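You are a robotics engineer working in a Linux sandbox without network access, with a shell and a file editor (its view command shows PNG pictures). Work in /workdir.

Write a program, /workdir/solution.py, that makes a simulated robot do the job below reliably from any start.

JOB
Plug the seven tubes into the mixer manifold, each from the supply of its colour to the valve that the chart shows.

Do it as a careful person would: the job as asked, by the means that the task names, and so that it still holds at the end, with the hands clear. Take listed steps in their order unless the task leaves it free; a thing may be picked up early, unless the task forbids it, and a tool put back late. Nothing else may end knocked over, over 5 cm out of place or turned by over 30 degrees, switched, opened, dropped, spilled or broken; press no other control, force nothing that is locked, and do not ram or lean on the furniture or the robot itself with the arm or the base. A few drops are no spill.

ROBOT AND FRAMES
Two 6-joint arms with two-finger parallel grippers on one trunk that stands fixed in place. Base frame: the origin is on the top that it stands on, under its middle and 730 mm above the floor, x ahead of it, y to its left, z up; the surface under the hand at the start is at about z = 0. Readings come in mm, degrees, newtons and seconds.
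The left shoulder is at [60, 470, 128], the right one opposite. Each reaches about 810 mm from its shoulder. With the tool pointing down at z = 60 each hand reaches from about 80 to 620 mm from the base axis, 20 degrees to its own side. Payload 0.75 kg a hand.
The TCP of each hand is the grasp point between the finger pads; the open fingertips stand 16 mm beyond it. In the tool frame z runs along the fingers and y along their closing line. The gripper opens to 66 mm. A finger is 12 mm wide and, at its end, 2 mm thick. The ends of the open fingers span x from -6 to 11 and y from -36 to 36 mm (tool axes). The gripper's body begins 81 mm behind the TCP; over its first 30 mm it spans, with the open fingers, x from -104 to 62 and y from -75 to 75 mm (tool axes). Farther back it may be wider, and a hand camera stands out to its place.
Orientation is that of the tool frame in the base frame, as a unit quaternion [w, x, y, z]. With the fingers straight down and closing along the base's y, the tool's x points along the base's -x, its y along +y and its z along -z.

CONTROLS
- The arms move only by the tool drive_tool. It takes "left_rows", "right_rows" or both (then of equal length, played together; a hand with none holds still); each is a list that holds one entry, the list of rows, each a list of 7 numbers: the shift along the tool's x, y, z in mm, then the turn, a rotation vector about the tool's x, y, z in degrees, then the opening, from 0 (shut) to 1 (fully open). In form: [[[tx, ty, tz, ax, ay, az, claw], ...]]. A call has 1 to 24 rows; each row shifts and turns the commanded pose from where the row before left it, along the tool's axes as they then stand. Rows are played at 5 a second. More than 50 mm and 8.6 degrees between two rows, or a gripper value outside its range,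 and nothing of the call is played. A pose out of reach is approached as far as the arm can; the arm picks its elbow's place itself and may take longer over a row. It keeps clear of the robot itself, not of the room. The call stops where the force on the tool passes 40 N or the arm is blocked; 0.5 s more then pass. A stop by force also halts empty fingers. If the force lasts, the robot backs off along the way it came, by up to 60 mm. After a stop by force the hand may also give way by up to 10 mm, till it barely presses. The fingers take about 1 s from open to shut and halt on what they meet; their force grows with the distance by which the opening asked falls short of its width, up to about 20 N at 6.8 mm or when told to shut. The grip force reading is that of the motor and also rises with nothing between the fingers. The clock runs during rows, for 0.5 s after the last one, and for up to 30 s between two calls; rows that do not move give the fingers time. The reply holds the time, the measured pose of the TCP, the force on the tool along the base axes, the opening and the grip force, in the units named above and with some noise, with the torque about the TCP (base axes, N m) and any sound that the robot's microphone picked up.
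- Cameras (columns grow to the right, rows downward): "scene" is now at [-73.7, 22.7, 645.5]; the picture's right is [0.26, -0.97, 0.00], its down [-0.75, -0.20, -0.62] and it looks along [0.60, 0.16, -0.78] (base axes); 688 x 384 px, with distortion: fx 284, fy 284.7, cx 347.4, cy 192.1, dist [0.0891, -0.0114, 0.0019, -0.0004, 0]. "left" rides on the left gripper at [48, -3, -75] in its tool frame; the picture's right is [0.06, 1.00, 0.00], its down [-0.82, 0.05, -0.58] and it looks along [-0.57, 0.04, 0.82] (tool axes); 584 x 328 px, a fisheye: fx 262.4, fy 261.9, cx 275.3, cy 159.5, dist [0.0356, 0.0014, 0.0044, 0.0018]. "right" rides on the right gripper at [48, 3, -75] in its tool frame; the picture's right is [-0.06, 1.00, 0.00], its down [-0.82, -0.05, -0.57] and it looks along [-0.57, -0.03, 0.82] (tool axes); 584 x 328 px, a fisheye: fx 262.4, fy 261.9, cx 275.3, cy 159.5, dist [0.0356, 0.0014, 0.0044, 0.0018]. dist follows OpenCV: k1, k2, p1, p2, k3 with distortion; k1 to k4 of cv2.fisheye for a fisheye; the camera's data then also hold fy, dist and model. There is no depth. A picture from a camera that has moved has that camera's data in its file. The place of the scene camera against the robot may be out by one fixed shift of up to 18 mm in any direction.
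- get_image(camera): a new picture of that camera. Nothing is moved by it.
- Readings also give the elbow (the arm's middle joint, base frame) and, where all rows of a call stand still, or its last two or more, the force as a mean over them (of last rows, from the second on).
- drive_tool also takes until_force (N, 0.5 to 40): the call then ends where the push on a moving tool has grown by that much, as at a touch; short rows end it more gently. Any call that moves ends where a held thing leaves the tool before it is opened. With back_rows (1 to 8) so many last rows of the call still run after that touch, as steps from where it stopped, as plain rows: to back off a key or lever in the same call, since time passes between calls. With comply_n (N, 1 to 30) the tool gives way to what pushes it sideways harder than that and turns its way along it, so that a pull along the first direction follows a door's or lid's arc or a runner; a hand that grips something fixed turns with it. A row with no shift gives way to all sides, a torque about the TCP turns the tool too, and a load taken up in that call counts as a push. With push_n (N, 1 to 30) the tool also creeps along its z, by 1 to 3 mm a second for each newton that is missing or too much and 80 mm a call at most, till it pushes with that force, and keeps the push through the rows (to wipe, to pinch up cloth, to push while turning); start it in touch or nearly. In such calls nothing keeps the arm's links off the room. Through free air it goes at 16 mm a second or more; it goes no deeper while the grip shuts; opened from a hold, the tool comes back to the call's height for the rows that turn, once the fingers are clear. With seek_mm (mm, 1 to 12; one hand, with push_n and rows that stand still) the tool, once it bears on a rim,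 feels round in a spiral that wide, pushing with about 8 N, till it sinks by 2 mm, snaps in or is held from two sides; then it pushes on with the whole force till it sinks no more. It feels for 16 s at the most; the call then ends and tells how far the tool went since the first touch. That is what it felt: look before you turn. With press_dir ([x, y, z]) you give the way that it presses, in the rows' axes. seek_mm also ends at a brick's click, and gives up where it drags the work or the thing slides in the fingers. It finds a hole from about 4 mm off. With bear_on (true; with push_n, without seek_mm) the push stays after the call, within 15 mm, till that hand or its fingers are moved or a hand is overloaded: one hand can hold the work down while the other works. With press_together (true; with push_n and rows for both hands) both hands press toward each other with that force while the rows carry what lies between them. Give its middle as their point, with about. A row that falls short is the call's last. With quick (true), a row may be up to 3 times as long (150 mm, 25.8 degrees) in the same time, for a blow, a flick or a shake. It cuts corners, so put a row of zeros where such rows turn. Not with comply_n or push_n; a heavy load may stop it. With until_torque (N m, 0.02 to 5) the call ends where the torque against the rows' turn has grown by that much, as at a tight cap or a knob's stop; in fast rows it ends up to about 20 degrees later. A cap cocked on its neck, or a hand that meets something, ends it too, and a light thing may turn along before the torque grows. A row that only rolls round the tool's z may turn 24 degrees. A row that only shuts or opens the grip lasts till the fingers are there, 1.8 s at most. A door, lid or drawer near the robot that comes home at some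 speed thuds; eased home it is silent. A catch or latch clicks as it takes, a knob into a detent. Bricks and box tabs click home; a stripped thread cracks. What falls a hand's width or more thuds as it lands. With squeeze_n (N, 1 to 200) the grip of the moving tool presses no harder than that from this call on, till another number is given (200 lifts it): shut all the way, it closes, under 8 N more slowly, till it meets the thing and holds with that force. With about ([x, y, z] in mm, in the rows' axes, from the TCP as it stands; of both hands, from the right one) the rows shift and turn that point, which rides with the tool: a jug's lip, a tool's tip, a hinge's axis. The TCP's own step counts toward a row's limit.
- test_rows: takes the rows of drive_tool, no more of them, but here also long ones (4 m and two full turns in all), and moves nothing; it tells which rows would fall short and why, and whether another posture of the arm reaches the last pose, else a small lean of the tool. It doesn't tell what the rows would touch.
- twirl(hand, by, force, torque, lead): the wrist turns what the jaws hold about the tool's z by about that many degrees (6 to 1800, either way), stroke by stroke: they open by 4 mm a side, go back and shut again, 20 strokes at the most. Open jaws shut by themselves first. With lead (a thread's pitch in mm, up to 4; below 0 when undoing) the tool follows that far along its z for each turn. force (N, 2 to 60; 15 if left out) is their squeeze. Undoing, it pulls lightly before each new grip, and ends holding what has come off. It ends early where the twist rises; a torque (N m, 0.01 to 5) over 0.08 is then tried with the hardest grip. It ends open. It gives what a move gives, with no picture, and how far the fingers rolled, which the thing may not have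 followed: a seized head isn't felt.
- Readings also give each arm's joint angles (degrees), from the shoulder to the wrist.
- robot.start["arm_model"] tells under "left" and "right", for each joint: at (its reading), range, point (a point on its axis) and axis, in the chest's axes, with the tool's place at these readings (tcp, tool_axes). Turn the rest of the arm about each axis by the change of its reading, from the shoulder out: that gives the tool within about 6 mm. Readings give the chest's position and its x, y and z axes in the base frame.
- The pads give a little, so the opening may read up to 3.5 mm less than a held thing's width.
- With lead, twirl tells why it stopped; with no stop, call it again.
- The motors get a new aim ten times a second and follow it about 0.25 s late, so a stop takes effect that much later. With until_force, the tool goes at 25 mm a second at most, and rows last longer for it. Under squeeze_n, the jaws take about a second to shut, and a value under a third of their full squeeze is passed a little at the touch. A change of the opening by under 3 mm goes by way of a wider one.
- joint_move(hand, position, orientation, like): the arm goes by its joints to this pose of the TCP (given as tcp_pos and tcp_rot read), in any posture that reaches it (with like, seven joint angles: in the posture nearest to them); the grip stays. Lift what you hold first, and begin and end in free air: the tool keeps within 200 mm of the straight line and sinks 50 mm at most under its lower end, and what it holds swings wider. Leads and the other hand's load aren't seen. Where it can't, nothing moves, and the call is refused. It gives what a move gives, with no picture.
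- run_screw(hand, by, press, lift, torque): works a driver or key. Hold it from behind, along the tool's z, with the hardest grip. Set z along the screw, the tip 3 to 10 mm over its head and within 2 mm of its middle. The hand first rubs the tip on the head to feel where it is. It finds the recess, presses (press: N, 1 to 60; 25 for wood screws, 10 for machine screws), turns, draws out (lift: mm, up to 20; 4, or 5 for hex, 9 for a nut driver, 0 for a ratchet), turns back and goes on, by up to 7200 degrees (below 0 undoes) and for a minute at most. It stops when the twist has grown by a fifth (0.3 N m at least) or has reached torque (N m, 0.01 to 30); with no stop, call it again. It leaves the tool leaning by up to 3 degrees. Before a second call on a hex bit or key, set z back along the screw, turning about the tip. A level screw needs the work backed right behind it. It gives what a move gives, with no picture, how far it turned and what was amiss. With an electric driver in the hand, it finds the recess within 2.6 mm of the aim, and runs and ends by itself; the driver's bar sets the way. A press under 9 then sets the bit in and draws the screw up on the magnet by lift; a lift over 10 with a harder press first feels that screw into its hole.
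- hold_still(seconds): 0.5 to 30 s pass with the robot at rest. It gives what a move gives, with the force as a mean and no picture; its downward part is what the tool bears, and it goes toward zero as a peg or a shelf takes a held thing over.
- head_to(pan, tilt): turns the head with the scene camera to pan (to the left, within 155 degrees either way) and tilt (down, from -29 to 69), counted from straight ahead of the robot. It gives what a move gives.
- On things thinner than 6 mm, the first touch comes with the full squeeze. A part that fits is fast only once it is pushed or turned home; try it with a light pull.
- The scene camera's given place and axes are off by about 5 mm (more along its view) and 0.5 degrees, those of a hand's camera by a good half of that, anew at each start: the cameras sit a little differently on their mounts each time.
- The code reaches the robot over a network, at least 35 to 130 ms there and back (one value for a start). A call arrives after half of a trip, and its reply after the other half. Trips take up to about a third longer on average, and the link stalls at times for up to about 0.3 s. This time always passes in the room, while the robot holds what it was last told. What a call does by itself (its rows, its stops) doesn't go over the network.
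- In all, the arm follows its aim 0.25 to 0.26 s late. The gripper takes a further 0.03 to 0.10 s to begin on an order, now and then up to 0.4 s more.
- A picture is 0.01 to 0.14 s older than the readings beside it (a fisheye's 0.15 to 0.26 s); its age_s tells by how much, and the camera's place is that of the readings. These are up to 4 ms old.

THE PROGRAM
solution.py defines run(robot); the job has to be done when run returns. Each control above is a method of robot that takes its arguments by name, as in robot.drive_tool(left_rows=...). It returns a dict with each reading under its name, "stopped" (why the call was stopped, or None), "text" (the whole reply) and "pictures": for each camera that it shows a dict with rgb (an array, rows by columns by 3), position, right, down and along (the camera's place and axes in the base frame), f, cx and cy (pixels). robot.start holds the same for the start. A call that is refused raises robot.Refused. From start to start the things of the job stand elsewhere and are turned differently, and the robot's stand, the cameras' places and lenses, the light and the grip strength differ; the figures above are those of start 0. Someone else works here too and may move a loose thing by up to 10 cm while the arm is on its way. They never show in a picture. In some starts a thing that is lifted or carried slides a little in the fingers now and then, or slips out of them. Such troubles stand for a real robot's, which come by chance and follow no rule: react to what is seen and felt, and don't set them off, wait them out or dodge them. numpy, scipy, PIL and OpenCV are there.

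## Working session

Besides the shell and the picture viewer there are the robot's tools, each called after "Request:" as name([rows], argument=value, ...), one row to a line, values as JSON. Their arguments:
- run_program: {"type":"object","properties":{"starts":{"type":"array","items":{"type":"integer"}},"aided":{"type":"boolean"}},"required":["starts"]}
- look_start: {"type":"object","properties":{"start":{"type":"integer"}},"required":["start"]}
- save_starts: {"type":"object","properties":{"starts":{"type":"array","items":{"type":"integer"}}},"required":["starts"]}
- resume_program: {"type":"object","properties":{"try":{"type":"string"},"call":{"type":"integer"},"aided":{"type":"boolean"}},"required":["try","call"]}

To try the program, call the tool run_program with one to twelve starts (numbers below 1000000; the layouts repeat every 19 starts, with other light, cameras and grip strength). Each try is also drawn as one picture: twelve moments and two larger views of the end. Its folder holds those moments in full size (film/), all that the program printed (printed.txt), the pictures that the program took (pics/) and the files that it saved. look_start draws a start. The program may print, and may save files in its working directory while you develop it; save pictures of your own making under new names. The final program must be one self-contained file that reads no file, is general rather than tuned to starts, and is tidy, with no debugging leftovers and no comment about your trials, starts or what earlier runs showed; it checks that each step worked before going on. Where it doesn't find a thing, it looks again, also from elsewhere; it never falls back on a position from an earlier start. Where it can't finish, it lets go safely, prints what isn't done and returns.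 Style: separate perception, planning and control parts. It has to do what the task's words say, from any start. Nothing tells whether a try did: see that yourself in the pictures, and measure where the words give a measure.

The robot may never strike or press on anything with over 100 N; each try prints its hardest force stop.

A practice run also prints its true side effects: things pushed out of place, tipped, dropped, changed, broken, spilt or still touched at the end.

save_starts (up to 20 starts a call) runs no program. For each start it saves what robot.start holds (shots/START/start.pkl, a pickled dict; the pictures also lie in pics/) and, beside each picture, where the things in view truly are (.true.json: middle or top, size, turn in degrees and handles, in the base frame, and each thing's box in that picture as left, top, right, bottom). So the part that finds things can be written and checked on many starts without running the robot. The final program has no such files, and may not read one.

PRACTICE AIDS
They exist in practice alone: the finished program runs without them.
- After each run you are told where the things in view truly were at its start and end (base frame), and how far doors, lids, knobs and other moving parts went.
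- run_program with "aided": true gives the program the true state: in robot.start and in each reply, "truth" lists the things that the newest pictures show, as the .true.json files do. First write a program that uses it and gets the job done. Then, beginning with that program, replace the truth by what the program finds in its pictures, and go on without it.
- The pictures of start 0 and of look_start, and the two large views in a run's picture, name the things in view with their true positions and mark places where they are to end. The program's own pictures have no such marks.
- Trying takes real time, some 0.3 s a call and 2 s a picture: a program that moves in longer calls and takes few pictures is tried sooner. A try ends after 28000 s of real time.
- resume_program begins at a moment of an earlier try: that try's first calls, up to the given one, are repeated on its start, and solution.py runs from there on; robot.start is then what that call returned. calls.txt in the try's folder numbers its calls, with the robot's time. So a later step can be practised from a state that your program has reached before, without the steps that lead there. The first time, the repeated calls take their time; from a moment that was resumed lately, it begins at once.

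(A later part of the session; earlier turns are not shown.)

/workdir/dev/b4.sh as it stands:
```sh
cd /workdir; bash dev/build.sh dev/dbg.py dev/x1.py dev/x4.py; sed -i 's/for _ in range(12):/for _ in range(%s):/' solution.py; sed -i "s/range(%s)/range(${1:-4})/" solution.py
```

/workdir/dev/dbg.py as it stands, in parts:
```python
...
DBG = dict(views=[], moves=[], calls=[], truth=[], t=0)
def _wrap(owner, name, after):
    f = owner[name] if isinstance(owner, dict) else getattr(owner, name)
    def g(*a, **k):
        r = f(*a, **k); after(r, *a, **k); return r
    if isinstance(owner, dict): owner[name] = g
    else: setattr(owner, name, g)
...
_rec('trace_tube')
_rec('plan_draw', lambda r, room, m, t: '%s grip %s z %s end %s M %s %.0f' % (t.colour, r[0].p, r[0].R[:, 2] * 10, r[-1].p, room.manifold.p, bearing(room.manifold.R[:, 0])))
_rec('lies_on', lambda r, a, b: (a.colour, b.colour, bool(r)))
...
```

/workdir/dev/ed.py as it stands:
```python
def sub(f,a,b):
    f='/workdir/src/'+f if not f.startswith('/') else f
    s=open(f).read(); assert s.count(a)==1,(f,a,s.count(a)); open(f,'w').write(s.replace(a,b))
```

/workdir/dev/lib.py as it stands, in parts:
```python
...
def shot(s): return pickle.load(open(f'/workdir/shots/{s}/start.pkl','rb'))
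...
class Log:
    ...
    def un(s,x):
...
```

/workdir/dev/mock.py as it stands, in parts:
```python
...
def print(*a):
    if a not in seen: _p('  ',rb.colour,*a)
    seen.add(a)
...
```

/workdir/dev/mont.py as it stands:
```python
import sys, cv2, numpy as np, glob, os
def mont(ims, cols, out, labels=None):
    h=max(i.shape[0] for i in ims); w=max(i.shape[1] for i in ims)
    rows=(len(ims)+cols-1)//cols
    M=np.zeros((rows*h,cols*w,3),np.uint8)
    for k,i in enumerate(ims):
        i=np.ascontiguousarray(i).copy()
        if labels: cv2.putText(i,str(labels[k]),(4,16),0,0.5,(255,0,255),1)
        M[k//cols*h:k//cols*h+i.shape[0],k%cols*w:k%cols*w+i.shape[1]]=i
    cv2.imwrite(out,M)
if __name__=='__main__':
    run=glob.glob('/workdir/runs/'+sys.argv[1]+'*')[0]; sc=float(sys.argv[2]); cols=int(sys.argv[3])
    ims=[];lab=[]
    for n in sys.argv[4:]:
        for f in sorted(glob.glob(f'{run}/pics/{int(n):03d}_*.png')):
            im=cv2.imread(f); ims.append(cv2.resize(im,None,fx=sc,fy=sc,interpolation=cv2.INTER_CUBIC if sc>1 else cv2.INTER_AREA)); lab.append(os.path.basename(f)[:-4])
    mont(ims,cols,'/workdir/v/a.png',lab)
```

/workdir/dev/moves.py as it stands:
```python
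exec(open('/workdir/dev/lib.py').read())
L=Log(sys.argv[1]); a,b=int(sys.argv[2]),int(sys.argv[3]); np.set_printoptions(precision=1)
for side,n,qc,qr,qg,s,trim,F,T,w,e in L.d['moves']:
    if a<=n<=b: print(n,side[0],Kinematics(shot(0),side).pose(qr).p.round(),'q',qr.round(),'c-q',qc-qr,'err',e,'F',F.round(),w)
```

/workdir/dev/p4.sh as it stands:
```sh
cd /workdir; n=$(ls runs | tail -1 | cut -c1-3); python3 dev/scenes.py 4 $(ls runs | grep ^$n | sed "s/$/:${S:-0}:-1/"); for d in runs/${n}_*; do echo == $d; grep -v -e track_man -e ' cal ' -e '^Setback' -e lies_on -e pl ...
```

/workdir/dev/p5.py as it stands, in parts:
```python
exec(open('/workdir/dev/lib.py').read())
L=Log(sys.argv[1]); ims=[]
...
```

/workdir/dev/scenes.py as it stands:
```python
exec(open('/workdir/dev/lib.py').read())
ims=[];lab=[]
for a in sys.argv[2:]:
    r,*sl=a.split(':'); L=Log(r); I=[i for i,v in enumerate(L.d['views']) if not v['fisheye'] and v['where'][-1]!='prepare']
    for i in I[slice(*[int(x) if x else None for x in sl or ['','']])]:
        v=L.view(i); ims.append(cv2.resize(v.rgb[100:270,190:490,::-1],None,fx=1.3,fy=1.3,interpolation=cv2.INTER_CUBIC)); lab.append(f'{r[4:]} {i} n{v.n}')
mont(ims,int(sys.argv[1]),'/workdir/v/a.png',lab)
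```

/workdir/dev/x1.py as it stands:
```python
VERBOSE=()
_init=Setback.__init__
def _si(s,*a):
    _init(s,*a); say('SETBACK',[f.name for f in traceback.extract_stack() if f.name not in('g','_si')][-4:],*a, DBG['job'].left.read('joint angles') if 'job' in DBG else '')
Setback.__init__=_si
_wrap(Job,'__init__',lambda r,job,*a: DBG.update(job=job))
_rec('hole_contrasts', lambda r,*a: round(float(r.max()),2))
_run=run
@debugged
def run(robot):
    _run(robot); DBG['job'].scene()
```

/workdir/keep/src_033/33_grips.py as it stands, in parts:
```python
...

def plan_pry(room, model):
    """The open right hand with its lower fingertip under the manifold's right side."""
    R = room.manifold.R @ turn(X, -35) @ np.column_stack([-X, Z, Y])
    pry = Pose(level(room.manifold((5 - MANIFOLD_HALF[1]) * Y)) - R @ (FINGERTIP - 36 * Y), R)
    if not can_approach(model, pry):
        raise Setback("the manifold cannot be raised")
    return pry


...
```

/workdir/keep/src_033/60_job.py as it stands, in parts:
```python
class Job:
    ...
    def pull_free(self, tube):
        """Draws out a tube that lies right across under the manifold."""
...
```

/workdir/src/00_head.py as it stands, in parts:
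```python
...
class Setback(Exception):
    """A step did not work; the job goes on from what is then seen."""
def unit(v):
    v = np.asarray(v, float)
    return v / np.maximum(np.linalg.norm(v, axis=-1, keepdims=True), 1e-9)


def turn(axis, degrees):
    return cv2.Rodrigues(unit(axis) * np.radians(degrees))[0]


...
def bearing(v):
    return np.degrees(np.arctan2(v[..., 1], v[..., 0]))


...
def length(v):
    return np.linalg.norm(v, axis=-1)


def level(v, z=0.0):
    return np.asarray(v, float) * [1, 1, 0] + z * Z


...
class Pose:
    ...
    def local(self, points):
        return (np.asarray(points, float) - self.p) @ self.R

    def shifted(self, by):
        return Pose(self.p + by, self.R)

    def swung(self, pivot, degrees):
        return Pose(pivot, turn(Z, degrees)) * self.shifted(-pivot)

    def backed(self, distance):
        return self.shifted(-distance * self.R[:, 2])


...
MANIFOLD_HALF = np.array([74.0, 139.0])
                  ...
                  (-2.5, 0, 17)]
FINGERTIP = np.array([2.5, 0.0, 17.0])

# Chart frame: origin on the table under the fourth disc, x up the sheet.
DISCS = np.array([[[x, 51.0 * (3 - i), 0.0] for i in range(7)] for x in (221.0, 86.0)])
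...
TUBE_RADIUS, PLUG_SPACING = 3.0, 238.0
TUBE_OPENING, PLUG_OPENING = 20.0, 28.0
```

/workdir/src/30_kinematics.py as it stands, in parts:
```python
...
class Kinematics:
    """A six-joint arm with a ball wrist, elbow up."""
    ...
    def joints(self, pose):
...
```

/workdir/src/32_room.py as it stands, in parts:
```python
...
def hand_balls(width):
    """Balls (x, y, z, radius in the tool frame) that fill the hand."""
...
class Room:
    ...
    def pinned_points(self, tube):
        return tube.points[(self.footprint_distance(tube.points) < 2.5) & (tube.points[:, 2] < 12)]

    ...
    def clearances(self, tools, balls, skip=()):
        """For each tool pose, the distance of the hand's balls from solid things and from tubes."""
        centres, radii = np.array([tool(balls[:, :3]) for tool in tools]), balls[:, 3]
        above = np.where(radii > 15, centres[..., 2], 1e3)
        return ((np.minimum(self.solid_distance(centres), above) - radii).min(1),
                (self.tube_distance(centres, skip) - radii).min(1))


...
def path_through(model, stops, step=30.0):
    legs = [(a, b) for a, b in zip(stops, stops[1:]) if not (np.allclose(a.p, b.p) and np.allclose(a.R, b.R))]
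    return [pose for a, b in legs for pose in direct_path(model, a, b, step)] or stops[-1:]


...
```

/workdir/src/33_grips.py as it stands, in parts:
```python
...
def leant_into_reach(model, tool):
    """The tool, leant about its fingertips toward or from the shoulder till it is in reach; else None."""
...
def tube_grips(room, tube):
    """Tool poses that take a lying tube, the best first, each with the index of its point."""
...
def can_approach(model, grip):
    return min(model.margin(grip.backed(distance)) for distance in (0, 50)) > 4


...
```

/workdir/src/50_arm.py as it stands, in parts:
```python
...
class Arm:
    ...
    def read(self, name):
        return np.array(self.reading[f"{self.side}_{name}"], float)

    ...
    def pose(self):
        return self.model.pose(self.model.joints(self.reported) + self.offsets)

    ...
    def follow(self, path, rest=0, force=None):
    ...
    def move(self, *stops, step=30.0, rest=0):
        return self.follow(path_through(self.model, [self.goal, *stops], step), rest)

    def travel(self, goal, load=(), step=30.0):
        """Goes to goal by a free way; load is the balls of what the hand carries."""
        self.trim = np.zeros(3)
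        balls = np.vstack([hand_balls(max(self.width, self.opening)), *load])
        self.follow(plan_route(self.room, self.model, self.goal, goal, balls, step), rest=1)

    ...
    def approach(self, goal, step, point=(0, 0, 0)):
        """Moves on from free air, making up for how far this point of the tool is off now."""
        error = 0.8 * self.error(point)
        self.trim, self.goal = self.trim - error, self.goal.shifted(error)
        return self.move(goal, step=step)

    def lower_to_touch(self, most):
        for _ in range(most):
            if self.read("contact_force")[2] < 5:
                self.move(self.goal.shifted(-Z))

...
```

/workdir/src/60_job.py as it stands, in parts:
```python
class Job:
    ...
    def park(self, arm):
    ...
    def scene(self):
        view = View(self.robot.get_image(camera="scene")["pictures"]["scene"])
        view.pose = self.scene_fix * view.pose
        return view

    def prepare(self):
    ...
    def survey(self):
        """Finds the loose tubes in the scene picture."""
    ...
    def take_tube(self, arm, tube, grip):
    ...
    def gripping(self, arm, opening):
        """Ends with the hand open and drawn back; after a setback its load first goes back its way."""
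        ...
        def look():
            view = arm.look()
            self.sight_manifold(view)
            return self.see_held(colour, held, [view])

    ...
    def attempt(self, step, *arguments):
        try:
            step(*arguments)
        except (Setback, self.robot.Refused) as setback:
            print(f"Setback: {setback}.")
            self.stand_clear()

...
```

View /workdir/v/a.png

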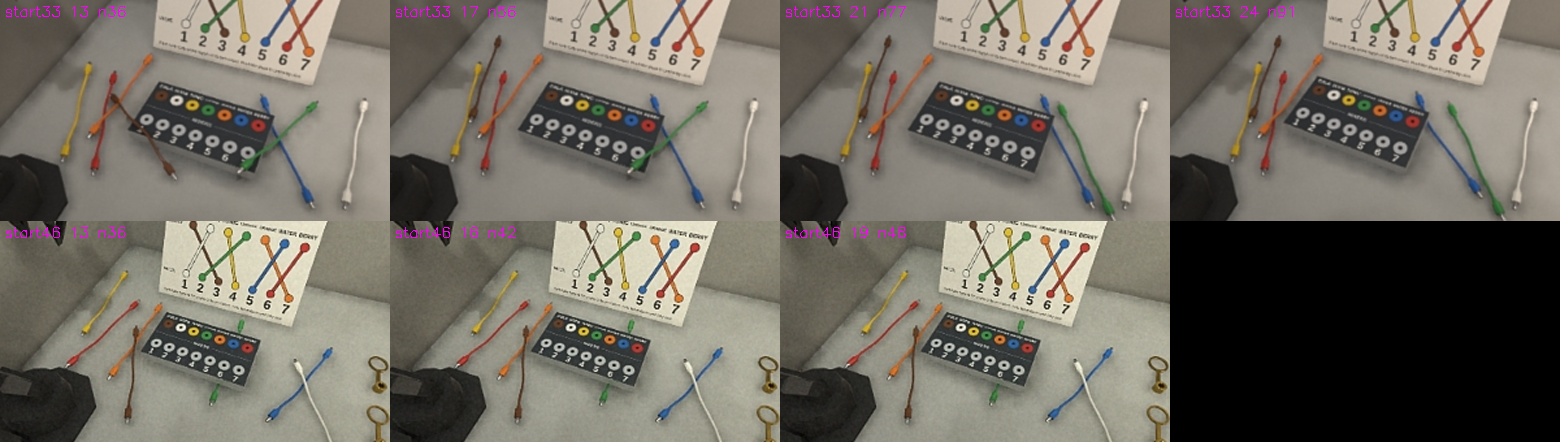

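```bash
cd /workdir; sed -n '/def pull_free/,/def take_tube/p' keep/src_032/60_job.py; sed -n '/def plan_release/,/def lies_on/p;/def plan_pull/,/def lies_on/p' keep/src_032/33_grips.py; grep -A28 -e plan_release -e plan_pull runs/032_start33/printed.txt | tr -s ' ' | cut -c1-130 | sed 's/ o \[.*//' | tail -22
```

```text
    def pull_free(self, tube):
        """Draws a tube out from under the manifold and lays it down beside it."""
        arm = self.left
        grip, swing, draw = plan_release(self.room, arm.model, tube)
        self.park(self.right)
        with self.gripping(arm, PLUG_OPENING) as way:
            self.take_tube(arm, tube, grip, PLUG_OPENING)
            arm.haul(swing)
            way += [swing[-1], swing[-1].shifted(40 * Z), draw[0]]
            arm.move(*way[1:], step=6)
            for pose in draw:
                with contextlib.suppress(Setback):
                    arm.move(pose, step=2)
            arm.move(*way[1::-1], step=10)

    def take_tube(self, arm, tube, grip, opening):
def plan_release(room, model, tube):
    """For a tube under the manifold: a grip on one end, a low swing, and a draw steeply upward.

    The swing brings a tube that lies right across round to the manifold's short side. Drawn up
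    there, it lifts that side a little, which takes the weight off the rest of it.
    """
    manifold = room.manifold
    exits, ends = level(room.pinned_points(tube)[[0, -1]]), tube.points[[0, -1]]
    inside = manifold.local(exits)
    outward = manifold.R[:, 1] * np.sign(inside[0, 1])
    if np.ptp(inside[:, 0]) > 1.5 * MANIFOLD_HALF[0]:
        end, edge = inside[:, 0].argmin(), level(manifold.p + MANIFOLD_HALF[1] * outward)
        angle = wrap(bearing(outward - 0.45 * manifold.R[:, 0]) - bearing(ends[end] - exits[1 - end]))
    else:
        end = length(ends - exits).argmax()
        edge, angle = exits[end], 0.0
    up = unit(outward + 4 * Z)
    for grip, _ in tube_grips(room, tube, np.flatnonzero(length(tube.points - ends[end]) < 30), PLUG_OPENING):
        height = grip(FINGERTIP)[2]
        swing = [grip.swung(exits[1 - end], part).shifted((4 - height) * Z)
                 for part in np.linspace(0, angle, int(abs(angle) / 2) + 1)]
        free = swing[-1](FINGERTIP) - edge
        draw = [swing[-1].shifted(far * up - free) for far in np.arange(length(free) - 20, PLUG_SPACING + 40, 20)]
        swing, draw = ([leant_into_reach(model, pose) for pose in path] for path in (swing, draw))
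        if (all(swing + draw) and can_approach(model, grip) and room.clearances(swing, hand_balls(6))[0].min() > 2
                and np.abs(np.diff([model.joints(pose) for pose in swing + draw], axis=0)).max() < 90):
            return grip.shifted(min(height, 4) * Z), swing, draw
    raise Setback(f"the {tube.colour} tube cannot be drawn from under the manifold")


def lies_on(upper, lower):
[90 173] l [277.5 -51.3 15.5] err [-0. 0.1 -0.5] F [-0.3 -0.1 5.6] w 27.9
[91 174] l [277.5 -51.3 15.5] err [-0.1 -0.1 -0.5] F [ 1.9 -2.5 6.8] w 12.7
[92 175] l [277.5 -51.3 21. ] err [-0.6 1. -3.8] F [ 2.2 -4.4 -1.9] w 12.7
[93 176] l [277.5 -51.3 21. ] err [-0.5 0.9 -3.4] F [ 1.8 -5.1 -2.4] w 12.7
[94 177] l [277.5 -51.3 21. ] err [-0.7 0.8 -3. ] F [ 3. -4.7 -2. ] w 12.7
[95 178] l [277.5 -51.3 21. ] err [-0.7 0.7 -2.7] F [ 2.2 -4.7 -2.3] w 12.7
[96 179] l [277.5 -51.3 21. ] err [-0.6 0.5 -2.4] F [ 2.5 -4.5 -2. ] w 12.7
[97 180] l [277. -50.8 18.6] err [-0.5 1.2 0.1] F [-2.5 7. -0.3] w 12.7
[99 188] l [400.1 7.3 146.6] err [-4. -3.5 -3.5] F [ 6.1 -8. -0.2] w 12.7
[100 189] l [400.1 7.3 146.6] err [-4. -3.4 -3.3] F [ 3.8 -7.2 -0.7] w 12.7
[101 191] l [399.9 2.5 166. ] err [-3.1 1.2 -8.7] F [-6.5 9.1 -9.5] w 12.7
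[102 194] l [398. -0.1 184.7] err [ -1.1 -3.6 -44.6] F [ 14.8 -22.9 -0.3] w 12.7
[103 197] l [397.9 -4.9 204.1] err [-2.5 -1.8 -6.1] F [-2.9 4.2 -2.5] w 12.7
[104 199] l [397.7 -9.7 223.5] err [-3.2 -0.2 -0.1] F [-5.4 7.3 -4. ] w 12.7
[105 202] l [395.9 -12.3 241.6] err [-2.9 -1.4 -3.1] F [ 4.7 -7. 2.7] w 12.7
[106 205] l [395.8 -17.1 261. ] err [-3.2 -0.9 -1.2] F [-4.4 6.2 -3.3] w 12.7
[107 208] l [395.6 -22. 280.4] err [-3.4 -1.3 -0.3] F [-4.4 7.8 -3.8] w 12.7
[109 215] l [277.5 -51.3 21. ] err [-3.2 -0.4 -2.4] F [ 1. -3.1 1.5] w 12.7
[110 216] l [277.5 -51.3 21. ] err [-3.2 0.1 -5.4] F [ 0.5 -1.1 1. ] w 27.6
[111 218] l [277.5 -51.3 71. ] err [-3.2 -0.6 -5.3] F [ 0.7 0.2 -2. ] w 27.6
[113 223] real 183.49876236915588
 
```

```bash
cd /workdir; cp -r src keep/src_034; cat >> dev/ed.py <<'E'
def cut(f,a,b,new=''):
    p='/workdir/src/'+f; s=open(p).read(); i=s.index(a); j=s.index(b,i); open(p,'w').write(s[:i]+new+s[j:])
E
python3 - <<'E'
exec(open('dev/ed.py').read())
import shutil
for f in ('33_grips.py','60_job.py'): shutil.copy('keep/src_033/'+f,'src/'+f)
cut('33_grips.py','def plan_pry','def lies_on','''def plan_lever(room, model, corner):
    """The open hand with its lower fingertip under the manifold's end, next to this corner."""
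    x, y, _ = room.manifold.local(corner)
    R = room.manifold.R @ turn(Z, 90 + 90 * np.sign(y)) @ turn(X, -32) @ np.column_stack([-X, Z, Y])
    lever = Pose(level(room.manifold([x - 15 * np.sign(x), y - 6 * np.sign(y), 0])) - R @ LOWER_TIP, R)
    if not can_approach(model, lever):
        raise Setback("the manifold cannot be levered up")
    return lever


def plan_draw(room, model, tube):
    """For a tube under the manifold: the corner to draw it off, a grip, and stops to swing and draw it.

    Only a tube that lies right across is swung, so that nothing but that corner is left on it.
    """
    manifold = room.manifold
    exits, ends = room.pinned_points(tube)[[0, -1]], tube.points[[0, -1]]
    inside = manifold.local(exits)
    across = np.ptp(inside[:, 0]) > 1.5 * MANIFOLD_HALF[0]
    end = inside[:, 0].argmin() if across else length(ends - exits).argmax()
    signs = level(np.sign(inside[1 - end] if across else inside.mean(0)))
    corner = level(manifold(signs * np.append(MANIFOLD_HALF, 0)))
    aside, up = manifold.R @ unit(signs * [-1, 0.8, 0]), manifold.R @ unit(signs + 4 * Z)
    for grip, _ in tube_grips(room, tube, np.flatnonzero(length(tube.points - ends[end]) < 20), PLUG_OPENING):
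        swing, free = [], length(grip(FINGERTIP) - exits[end])
        if across:
            turned, free = grip.swung(grip(FINGERTIP), bearing(aside) - bearing(ends[end] - exits[end])), PLUG_SPACING - 40
            swing = [turned.shifted(corner + free * aside + 25 * Z - turned(FINGERTIP))]
        last = [grip, *swing][-1]
        draw = [last.shifted(corner + (free + far) * up - last(FINGERTIP)) for far in (-25, 75)]
        stops = [leant_into_reach(model, pose) for pose in swing + draw]
        if (all(stops) and can_approach(model, grip)
                and np.abs(np.diff([model.joints(stop) for stop in [grip, *stops]], axis=0)).max() < 120):
            return corner, grip, stops[:-2], stops[-2:]
    raise Setback(f"the {tube.colour} tube cannot be drawn from under the manifold")


''')
sub('00_head.py','FINGERTIP = np.array([2.5, 0.0, 17.0])\n','FINGERTIP = np.array([2.5, 0.0, 17.0])\nLOWER_TIP = FINGERTIP - 36 * Y\n')
cut('60_job.py','    def pull_free','    def take_tube','''    def pull_free(self, tube):
        """Draws a tube out from under the manifold and lays it down beside it."""
        arm = self.left
        corner, grip, swing, draw = plan_draw(self.room, arm.model, tube)
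        lever = swing and plan_lever(self.room, self.right.model, corner)
        self.park(self.right)
        with self.gripping(arm, PLUG_OPENING) as way:
            self.take_tube(arm, tube, grip, PLUG_OPENING)
            if swing:
                with self.levered_up(lever):
                    arm.move(*swing, step=5)
            way += [arm.goal, draw[0]]
            arm.move(draw[0], step=8)
            arm.move(draw[1], step=2)
            arm.move(*way[::-1], step=10)

    @contextlib.contextmanager
    def levered_up(self, lever):
        """The right hand twists a fingertip that stands on the table under the manifold's edge."""
        arm, inward = self.right, unit(level(lever.R[:, 2]))
        ready = lever.shifted(4 * Z - 14 * inward)
        arm.opening = 66.0
        arm.travel(ready.backed(40))
        arm.approach(ready, step=5)
        arm.lower_to_touch(8)
        under = arm.goal.shifted(14 * inward)
        twisted = under * Pose(np.zeros(3), np.eye(3)).swung(LOWER_TIP - 5 * X, 35)
        try:
            arm.follow(path_through(arm.model, [arm.goal, under], 2), force=4 * inward)
            arm.follow(path_through(arm.model, [under, twisted], 4), force=4 * inward)
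            yield
        finally:
            arm.move(arm.goal.shifted(-45 * inward), arm.goal.shifted(40 * Z - 60 * inward), step=4)
        self.park(arm)

''')
E
cat > dev/x4.py <<'E'
VERBOSE=('pull_free',)
@debugged
def run(robot):
    job=DBG['job']=Job(robot); job.prepare(); job.attempt(job.clear_manifold); job.survey()
def _pic(r,arm,*a,**k):
    names=[f.name for f in traceback.extract_stack()]
    if 'pull_free' in names and not {'lower_to_touch','take_tube','travel'}&set(names):
        j=DBG['job']; j.right.look() if j.right.goal.p[1]>-60 else j.scene()
_wrap(Arm,'follow',_pic)
E
sed -i "s/^_rec('plan_draw'.*/_rec('plan_draw', lambda r, room, m, t: '%s corner %s grip %s z %s end %s M %s %.0f' % (t.colour, r[0], r[1].p, r[1].R[:, 2] * 10, r[-1][-1].p, room.manifold.p, bearing(room.manifold.R[:, 0])))/" dev/dbg.py
cat > dev/t17.py <<'E'
exec(open('/workdir/dev/lib.py').read())
K={s:Kinematics(shot(0),s) for s in('left','right')}
cases=[]
for d in sorted(glob.glob('/workdir/runs/0[3-9][0-9]_*'))+glob.glob('/workdir/runs/025_*'):
    if int(d.split('start')[1])%19 not in (8,14): continue
    try: L=Log(os.path.basename(d))
    except Exception: continue
    for nm,n,a,r in L.d['calls']:
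        if nm in('plan_pull','plan_release','plan_draw'):
            a=L.un(a); cases.append((L.name,a[0],[x for x in a if isinstance(x,Tube)][0])); break
for name,room,tube in cases:
    try:
        c,g,sw,dr=plan_draw(room,K['left'],tube)
        print(name,c.round(),g(FINGERTIP).round(),g.R[:,2],[(s(FINGERTIP).round(),K['left'].joints(s).round()[5]) for s in sw+dr].__repr__().replace('array','').replace('np.float64',''))
        if sw: l=plan_lever(room,K['right'].__class__(shot(0),'right'),c); print('    ',K['right'].joints(l).round(),np.ravel(room.clearances([l.backed(14)],hand_balls(66)[14:],['green'])).round(), 'hands',min(length(l(hand_balls(66)[:,:3])[:,None]-s(hand_balls(14)[:,:3])).__sub__(hand_balls(66)[:,3:]+hand_balls(14)[:,3]).min() for s in path_through(K['left'],[g]+sw)).round())
    except Setback as e: print(name,'  ',e)
E
python3 dev/t17.py; bash dev/b4.sh 3
```

```text
030_start33 [414.  41.   0.] [279. -52.   0.] [ 0.  0. -1.] [(([443.,  10., 126.]), (85.0)), (([465., -14., 220.]), (85.0))]
030_start46 [408.  47.   0.] [227. 114.   2.] [ 0.01 -0.24 -0.97] [(([249., -70.,  28.]), (112.0)), (([448.,   8., 164.]), (87.0)), (([471., -15., 258.]), (86.0))]
     [ 48.  41.  83.  80.  33. -13.] [43. 39.] hands 35.0
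032_start33 [412.  41.   0.] [276. -52.   0.] [ 0.  0. -1.] [(([442.,   9., 126.]), (85.0)), (([464., -15., 220.]), (85.0))]
032_start46 [408.  47.   0.] [227. 114.   2.] [ 0.02 -0.24 -0.97] [(([249., -70.,  27.]), (113.0)), (([448.,   8., 164.]), (88.0)), (([471., -15., 258.]), (87.0))]
     [ 48.  41.  83.  80.  33. -13.] [44. 40.] hands 36.0
033_start46 [409.  48.   0.] [227. 114.   2.] [ 0.01 -0.24 -0.97] [(([250., -70.,  28.]), (113.0)), (([449.,   9., 164.]), (88.0)), (([471., -14., 258.]), (88.0))]
     [ 48.  41.  83.  80.  33. -12.] [45. 40.] hands 36.0
025_start46 [408.  47.   0.] [227. 113.   2.] [ 0.02 -0.24 -0.97] [(([249., -70.,  28.]), (114.0)), (([448.,   8., 164.]), (89.0)), (([470., -15., 258.]), (88.0))]
     [ 48.  41.  83.  80.  33. -13.] [47. 40.] hands 36.0
025_start33 [414.  42.   0.] [279. -52.   0.] [ 0.  0. -1.] [(([443.,  10., 126.]), (87.0)), (([465., -13., 220.]), (87.0))]
1842 solution.py
```

Request:
run_program(starts=[46,33], aided=true)

```text
start 46: the program ran to its end; ended at 160 s after 80 calls; force stops 0; side effects: none; picture: runs/035_start46/film.png
truly, at the start (base frame, mm): brown tube middle [220.0, 338.0, 6.0]; brown plug middle [109.0, 288.0, 7.0], turned 114.0 degrees; brown plug middle [331.0, 388.0, 8.0], turned 115.0 degrees; white tube middle [267.0, -118.0, 6.0]; white plug middle [160.0, -176.0, 7.0], turned 118.0 degrees; white plug middle [374.0, -58.0, 8.0], turned 120.0 degrees; yellow tube middle [409.0, 530.0, 5.0]; yellow plug middle [287.0, 522.0, 7.0], turned 94.0 degrees; yellow plug middle [531.0, 538.0, 7.0], turned 94.0 degrees; green tube middle [329.0, 115.0, 6.0]; green plug middle [207.0, 115.0, 21.0], turned 89.0 degrees; green plug middle [453.0, 115.0, 18.0], turned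 94.0 degrees; orange tube middle [315.0, 374.0, 5.0]; orange plug middle [193.0, 379.0, 7.0], turned 88.0 degrees; orange plug middle [437.0, 369.0, 7.0], turned 88.0 degrees; blue tube middle [331.0, -79.0, 5.0]
truly, at the end (base frame, mm): brown tube middle [220.0, 338.0, 6.0]; brown plug middle [109.0, 288.0, 7.0], turned 114.0 degrees; brown plug middle [331.0, 388.0, 8.0], turned 115.0 degrees; white tube middle [265.0, -119.0, 6.0]; white plug middle [158.0, -177.0, 7.0], turned 119.0 degrees; white plug middle [373.0, -62.0, 8.0], turned 117.0 degrees; yellow tube middle [409.0, 530.0, 5.0]; yellow plug middle [287.0, 522.0, 7.0], turned 94.0 degrees; yellow plug middle [531.0, 538.0, 7.0], turned 94.0 degrees; green tube middle [330.0, -25.0, 12.0]; green plug middle [226.0, -75.0, 9.0], turned -33.0 degrees; green plug middle [370.0, 43.0, 27.0], turned 53.0 degrees; orange tube middle [315.0, 374.0, 5.0]; orange plug middle [193.0, 379.0, 7.0], turned 88.0 degrees; orange plug middle [437.0, 369.0, 7.0], turned 88.0 degrees; blue tube middle [326.0, -78.0, 4.0]

start 33: the program ran to its end; ended at 198 s after 104 calls; force stops 0; side effects: none; picture: runs/035_start33/film.png
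truly, at the start (base frame, mm): brown tube middle [288.0, 309.0, 30.0]; brown plug middle [224.0, 210.0, 11.0], turned 138.0 degrees; brown plug middle [355.0, 407.0, 11.0], turned 152.0 degrees; white tube middle [405.0, -131.0, 5.0]; white plug middle [284.0, -126.0, 7.0], turned 87.0 degrees; white plug middle [527.0, -137.0, 7.0], turned 87.0 degrees; yellow tube middle [307.0, 474.0, 5.0]; yellow plug middle [192.0, 433.0, 7.0], turned 110.0 degrees; yellow plug middle [422.0, 516.0, 7.0], turned 110.0 degrees; green tube middle [375.0, 18.0, 24.0]; green plug middle [266.0, 69.0, 43.0], turned 67.0 degrees; green plug middle [486.0, -30.0, 9.0], turned 69.0 degrees; orange tube middle [382.0, 397.0, 5.0]; orange plug middle [261.0, 406.0, 8.0], turned 84.0 degrees; orange plug middle [504.0, 390.0, 7.0], turned 88.0 degrees; blue tube middle [362.0, 10.0, 4.0]
truly, at the end (base frame, mm): brown tube middle [408.0, 487.0, 7.0]; brown plug middle [292.0, 451.0, 8.0], turned -72.0 degrees; brown plug middle [526.0, 520.0, 8.0], turned -75.0 degrees; white tube middle [405.0, -131.0, 5.0]; white plug middle [284.0, -126.0, 7.0], turned 87.0 degrees; white plug middle [527.0, -137.0, 7.0], turned 87.0 degrees; yellow tube middle [307.0, 474.0, 5.0]; yellow plug middle [192.0, 433.0, 7.0], turned 110.0 degrees; yellow plug middle [422.0, 516.0, 7.0], turned 110.0 degrees; green tube middle [370.0, -59.0, 4.0]; green plug middle [255.0, -100.0, 9.0], turned -70.0 degrees; green plug middle [485.0, -19.0, 9.0], turned -70.0 degrees; orange tube middle [382.0, 397.0, 6.0]; orange plug middle [261.0, 406.0, 8.0], turned 85.0 degrees; orange plug middle [504.0, 390.0, 7.0], turned 88.0 degrees; blue tube middle [360.0, -2.0, 16.0]
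```

```bash
cd /workdir; bash dev/p4.sh 1 | grep -v 'w 27\.'; cat dev/p5.py
```

```text
== runs/035_start33
[81 153] plan_draw blue corner [414.5 42.2 0. ] grip [281.1 -49.7 17. ] z [ 0. 0. -10.] end [462.7 -5.5 234.7] M [345.9 183.9 32.7] -2
[89 163] l [281.1 -49.7 15.5] err [ 1.9 0.1 -0.8] F [-1.6 3.6 3.7] w 13.6
[91 170] l [442.3 16.4 141.4] err [-6.7 -4.3 -8.9] F [-0.2 -1.7 -4.5] w 13.6
[95 182] l [462.7 -5.5 234.7] err [-0. -2.5 -3.1] F [-1.6 1.6 -1.4] w 13.6
[98 190] l [281.1 -49.7 15.5] err [6.4 2.5 3.1] F [-0.7 5.7 2.4] w 13.6
[104 197] real 170.46080231666565
 
== runs/035_start46
[40 81] plan_draw green corner [407.4 46.9 0. ] grip [228.8 117.8 18.8] z [ 0.1 -2.4 -9.7] end [464.2 -4.7 270.6] M [339.2 188.8 33.7] -2
[46 89] l [228.8 117.8 18.3] err [ 1. -1.4 1.3] F [0.6 0.5 9. ] w 28.2
[47 90] l [228.8 117.8 18.3] err [1. 0.7 0.5] F [0.1 1.8 3.3] w 14.3
[48 94] r [393.7 11.9 65.3] err [ 0.6 -2.4 -2.8] F [-3. -2.2 0.6] w 66.0
[49 97] r [395. 45.4 43.4] err [ 1. 0.1 -0.7] F [-3. -3.5 1.7] w 66.0
[51 98] r [395. 45.4 42.4] err [ 1.5 0.4 -0.2] F [-2.8 -1.9 0.8] w 66.0
[52 98] r [395. 45.4 41.4] err [2.1 0.9 1.2] F [-0.7 -1.1 1.4] w 66.0
[53 99] r [395. 45.4 40.4] err [2.2 1.4 0.6] F [ 0. -0.8 0.8] w 66.0
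[54 100] r [395. 45.4 39.4] err [2.1 1.1 1. ] F [1.3 1.1 1.2] w 66.0
[55 101] r [395. 45.4 38.4] err [1.9 0.8 0.6] F [1.7 2.4 4.5] w 65.3
[56 102] r [395. 45.4 37.4] err [1.9 0.8 1.6] F [-0.5 -0.6 6.1] w 65.3
[57 104] r [395.6 59.4 37.4] err [ 1.4 -1.5 1.5] F [ -9.2 -17.4 7.8] w 66.0
[59 108] r [416.5 55.8 33.1] err [ 1.6 -1.1 2. ] F [ -7.5 -10.3 3.6] w 66.0
[62 117] l [247.2 -65.5 44.1] err [14.8 5.4 -5.5] F [ 0.2 9.1 -0.5] w 14.3
[64 123] r [414.1 -4.2 73.1] err [-1. 1.2 -3.1] F [ 4.1 3.9 -1.8] w 66.0
[66 127] r [ 190. -330. 300.] err [-3.3 -1.6 1.2] F [-0.8 -0.7 -1.8] w 66.0
[68 135] l [444.5 14.3 179.3] err [ -8.8 -6.2 -13.7] F [-3.1 1.2 -8.6] w 13.6
[72 147]  the left arm fell short: stopped in row 24 (left hand): the arm was blocked; the commanded pose is now the measured one [48.7 33.9 0. 53.2 2.3 58.7 84.9]
[73 150] l [247.2 -65.5 44.1] err [-1. 1. -7.1] F [ 1.6 -1.1 2.3] w 13.6
[80 158] real 150.44419360160828
 
exec(open('/workdir/dev/lib.py').read())
L=Log(sys.argv[1]); ims=[]
for i,d in enumerate(L.d['views']):
    if '_pic' in d['where'] or (not d['fisheye'] and i>12):
        v=L.view(i); im=np.ascontiguousarray(v.rgb[:,:,::-1])
        im=cv2.resize(np.rot90(im[20:250,60:420],1) if d['fisheye'] else im[100:380,280:460],(200,312),interpolation=cv2.INTER_AREA).copy()
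        cv2.putText(im,str(d['n']),(3,14),0,.5,(255,0,255)); ims.append(im)
ims=ims[:16]; ims+=[0*ims[0]]*(-len(ims)%8)
cv2.imwrite('/workdir/v/a.png',np.vstack([np.hstack(ims[i:i+8]) for i in range(0,len(ims),8)]))
```

View /workdir/v/a.png

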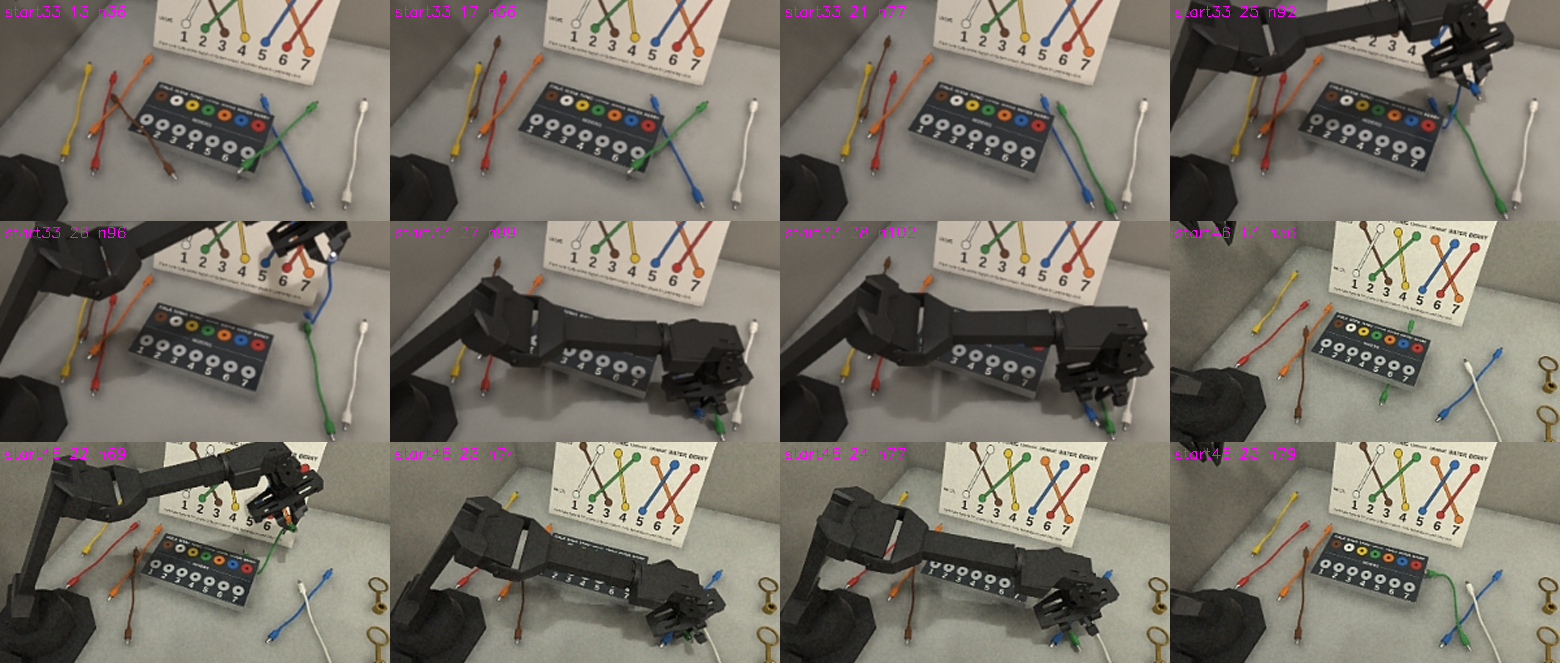

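```bash
cd /workdir; python3 - <<'E'
exec(open('/workdir/dev/lib.py').read())
K=Kinematics(shot(0),'left'); print(K.pose(np.array([48.7,33.9,53.2,2.3,58.7,84.9])).p)
E
sed -n 66,76p runs/035_start46/calls.txt; ls runs/035_start46/film; python3 dev/moves.py 035_start46 62 73;  python3 dev/p5.py 035_start46
```

```text
[469.75  -6.79 193.86]
66 127.1 s drive_tool
67 132.6 s drive_tool
68 134.9 s drive_tool
69 135.0 s get_image
70 140.5 s drive_tool
71 145.8 s drive_tool
72 146.7 s joint_move
73 149.5 s drive_tool
74 149.7 s get_image
75 151.1 s drive_tool
76 152.8 s drive_tool
00_0s.png
01_8s.png
02_29s.png
03_45s.png
04_63s.png
05_75s.png
06_94s.png
07_108s.png
08_135s.png
09_146s.png
10_158s.png
11_160s.png
62 l [265. -49.  38.] q [ 70.  40.  67.  -5.  64. 110.] c-q [ 1.6 -0.3 -0.9  0.9  0.  -0. ] err [14.8  5.4 -5.5] F [ 0.  9. -0.] 14.3
64 r [405.   1.  64.] q [42. 33. 92. 76. 38. 24.] c-q [-0.1 -1.6  0.5  0.9  0.4 -0.4] err [-1.   1.2 -3.1] F [ 4.  4. -2.] 66.0
66 r [ 188. -330.  299.] q [ 49. -31. 105.  -2. 105.  50.] c-q [-1.  -0.1 -1.   0.8  0.6 -0.6] err [-3.3 -1.6  1.2] F [-1. -1. -2.] 66.0
68 l [435.  19. 164.] q [49. 35. 52.  3. 74. 86.] c-q [-0.7 -2.3 -0.7  0.2 -0.9 -0.8] err [ -8.8  -6.2 -13.7] F [-3.  1. -9.] 13.6
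73 l [249. -53.  37.] q [ 71.  39.  69.  -4.  62. 110.] c-q [ 0.  -0.4  0.2  0.1  0.   0.1] err [-1.   1.  -7.1] F [ 2. -1.  2.] 13.6
```

View /workdir/v/a.png

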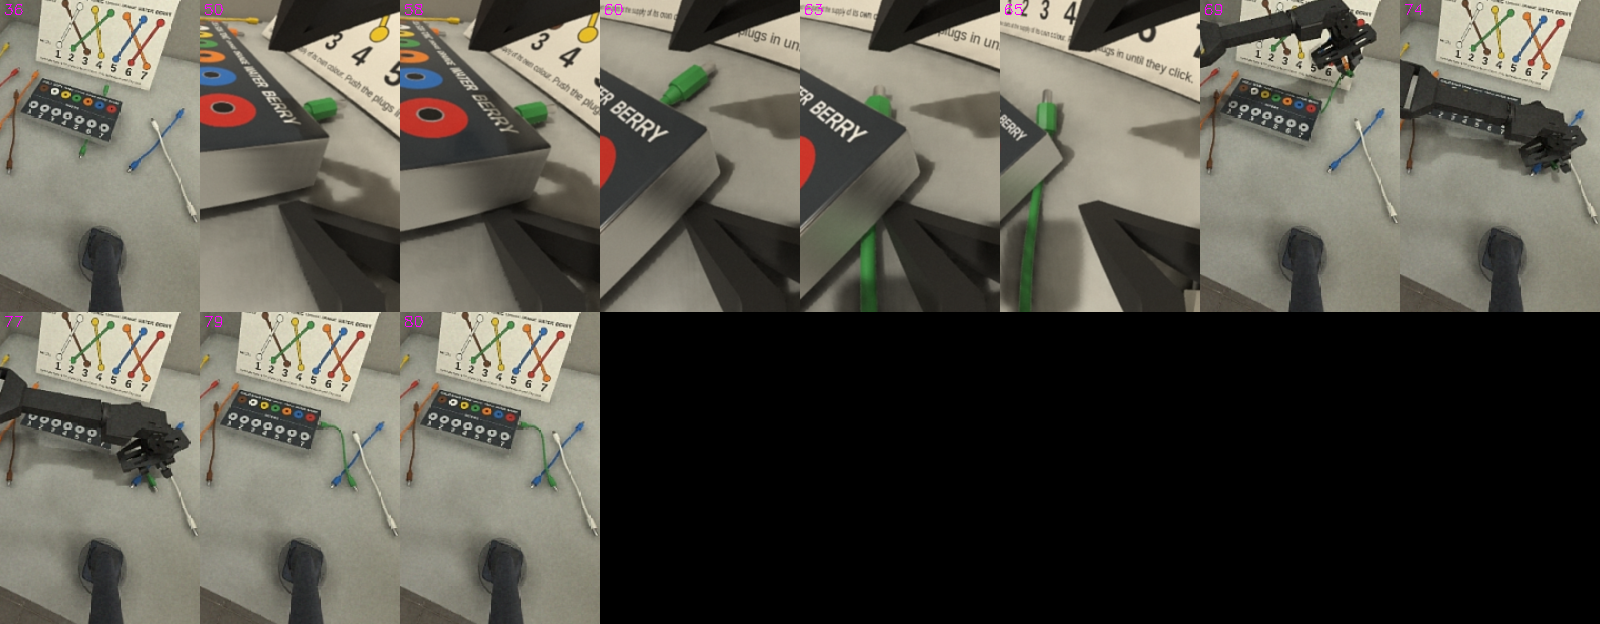

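```bash
cd /workdir; python3 - <<'E'
import cv2,numpy as np
a=[cv2.imread(f'runs/035_start46/film/{n}.png') for n in ('08_135s','09_146s')]
print(a[0].shape); cv2.imwrite('v/a.png',np.hstack([cv2.resize(x,(700,int(700*x.shape[0]/x.shape[1]))) for x in a]))
E
```

```text
(400, 640, 3)
```

View /workdir/v/a.png

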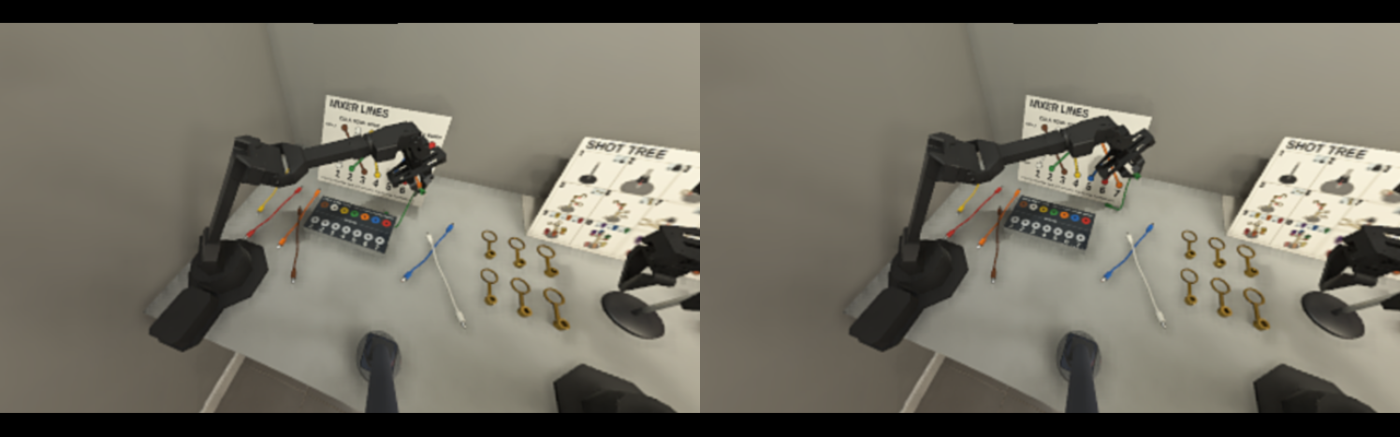

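```bash
cd /workdir; python3 - <<'E'
exec(open('dev/ed.py').read())
sub('33_grips.py','x - 15 * np.sign(x)','x - 8 * np.sign(x)')
cut('33_grips.py','def plan_draw','def lies_on','''def plan_draw(room, model, tube):
    """For a tube under the manifold: the corner to draw it off, a grip on one plug, and stops.

    A tube that lies right across is first swung aside, till only that corner rests on it. The
    last three stops draw it up and outward, so that it slips off the corner, and lay it down.
    """
    manifold = room.manifold
    exits, ends = room.pinned_points(tube)[[0, -1]], tube.points[[0, -1]]
    inside = manifold.local(exits)
    across = np.ptp(inside[:, 0]) > 1.5 * MANIFOLD_HALF[0]
    end = inside[:, 0].argmin() if across else length(ends - exits).argmax()
    signs = level(np.sign(inside[1 - end] if across else inside.mean(0)))
    corner = level(manifold(signs * np.append(MANIFOLD_HALF, 0)))
    loose, up = level(ends[end] - exits[end]), manifold.R @ unit(signs + 2.6 * Z)
    laid = (PLUG_SPACING - 40) * manifold.R @ unit(signs * [-1, 1, 0]) if across else loose
    tips = [laid + 25 * Z] if across else []
    tips += [(length(laid) - 25) * up, (length(laid) + 60) * up, (PLUG_SPACING + 15) * unit(laid) + 12 * Z]
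    for grip, _ in tube_grips(room, tube, np.flatnonzero(length(tube.points - ends[end]) < 20), PLUG_OPENING):
        R = turn(Z, bearing(laid) - bearing(loose)) @ grip.R
        stops = [leant_into_reach(model, Pose(corner + tip - R @ FINGERTIP, R)) for tip in tips]
        if (all(stops) and can_approach(model, grip) and room.clearances(stops, hand_balls(15))[0].min() > 2
                and np.abs(np.diff([model.joints(stop) for stop in [grip, *stops]], axis=0)).max() < 120):
            return corner, grip, stops
    raise Setback(f"the {tube.colour} tube cannot be drawn from under the manifold")


''')
cut('60_job.py','    def pull_free','    @contextlib.contextmanager\n    def levered_up','''    def pull_free(self, tube):
        """Draws a tube out from under the manifold and lays it down beside it."""
        arm = self.left
        corner, grip, (*swing, taut, drawn, down) = plan_draw(self.room, arm.model, tube)
        self.park(self.right)
        with self.gripping(arm, PLUG_OPENING):
            self.take_tube(arm, tube, grip, PLUG_OPENING)
            if swing:
                with self.levered_up(corner):
                    arm.move(*swing, step=5)
            with contextlib.suppress(Setback):
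                arm.move(taut, step=8)
                arm.move(drawn, step=2, rest=10)
            arm.move(down, step=10)

''')
sub('60_job.py','def levered_up(self, lever):','def levered_up(self, corner):')
sub('60_job.py','''        arm, inward = self.right, unit(level(lever.R[:, 2]))
''','''        arm = self.right
        lever = plan_lever(self.room, arm.model, corner)
        inward = unit(level(lever.R[:, 2]))
''')
sub('/workdir/dev/t17.py','c,g,sw,dr=plan_draw(room,K[\'left\'],tube)','c,g,st=plan_draw(room,K[\'left\'],tube); sw,dr=st[:-3],st[-3:]')
E
python3 dev/t17.py | cut -c1-220; bash dev/b4.sh 4
```

```text
030_start33 [414.  41.   0.] [277. -54.   2.] [ 0.14 -0.2  -0.97] [(([460.,  -9., 128.]), (84.0)), (([487., -38., 203.]), (83.0)), (([ 208., -106.,   12.]), (115.0))]
030_start46 [408.  47.   0.] [227. 114.   2.] [ 0.01 -0.24 -0.97] [(([263., -87.,  28.]), (118.0)), (([465., -11., 153.]), (94.0)), (([493., -39., 228.]), (94.0)), (([ 223., -124.,   16.]), (123.0))]
     [ 47.  42.  81.  79.  34. -12.] [38. 39.] hands 33.0
032_start33 [412.  41.   0.] [275. -53.   2.] [ 0.14 -0.2  -0.97] [(([459.,  -9., 128.]), (84.0)), (([486., -39., 203.]), (83.0)), (([ 206., -105.,   12.]), (115.0))]
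032_start46 [408.  47.   0.] [227. 114.   2.] [ 0.02 -0.24 -0.97] [(([263., -87.,  28.]), (119.0)), (([465., -11., 153.]), (95.0)), (([493., -39., 228.]), (95.0)), (([ 223., -124.,   15.]), (124.0))]
     [ 47.  42.  82.  79.  34. -12.] [38. 39.] hands 33.0
033_start46 [409.  48.   0.] [227. 114.   2.] [ 0.01 -0.24 -0.97] [(([264., -87.,  28.]), (119.0)), (([466., -10., 153.]), (95.0)), (([493., -38., 228.]), (96.0)), (([ 223., -124.,   16.]), (124.0))]
     [ 47.  42.  81.  78.  34. -11.] [39. 40.] hands 34.0
035_start33 [415.  42.   0.] [277. -52.   2.] [ 0.14 -0.2  -0.97] [(([461.,  -8., 127.]), (-97.0)), (([488., -37., 202.]), (-98.0)), (([ 208., -104.,   12.]), (-66.0))]
035_start46 [407.  47.   0.] [227. 114.   2.] [ 0.01 -0.24 -0.97] [(([262., -87.,  28.]), (119.0)), (([464., -11., 153.]), (95.0)), (([492., -40., 228.]), (95.0)), (([ 221., -124.,   16.]), (124.0))]
     [ 47.  41.  82.  79.  34. -12.] [39. 39.] hands 33.0
025_start46 [408.  47.   0.] [227. 113.   2.] [ 0.02 -0.24 -0.97] [(([262., -87.,  28.]), (120.0)), (([465., -11., 153.]), (96.0)), (([492., -39., 228.]), (96.0)), (([ 222., -124.,   16.]), (125.0))]
     [ 47.  42.  82.  79.  34. -12.] [42. 39.] hands 34.0
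025_start33 [414.  42.   0.] [276. -55.   2.] [ 0.15 -0.19 -0.97] [(([461.,  -9., 130.]), (-93.0)), (([488., -38., 205.]), (-94.0)), (([ 209., -106.,   12.]), (-63.0))]
1842 solution.py
```

```bash
cd /workdir; sed -i "s/^VERBOSE=()/VERBOSE=('pull_free',)/" dev/x1.py; bash dev/build.sh dev/dbg.py dev/x1.py; cat dev/sum.sh dev/build.sh
```

```text
1833 solution.py
#!/bin/bash
# one line per run, then its setbacks
n=$(ls /workdir/runs | tail -1 | cut -c1-3)
for d in /workdir/runs/${2:-$n}_start${1:-*}; do p=$d/printed.txt
echo "== $(basename $d) snaps $(grep -c snap $p) az $(grep -o 'az [0-9]* dist [0-9]* z [0-9]*' $p | awk '{printf "%s/%s ",$2,$6}') $(grep -o '^.* real [0-9]*' $p)"
grep -e SETBACK -e Error -e True -e 'heard: [^s]' $p | tr -s ' ' | tr -d "'" | sed 's/SETBACK //;s/(the readings.*measured one//;s/the left arm fell short: //;s/connect, attempt, //' | cut -c1-190 | head -${N:-8}; done
#!/bin/bash
# build.sh [extra files...] : src + extras -> solution.py
cd /workdir; cat src/*.py "$@" > solution.py; python3 -m py_compile solution.py && wc -l solution.py
```

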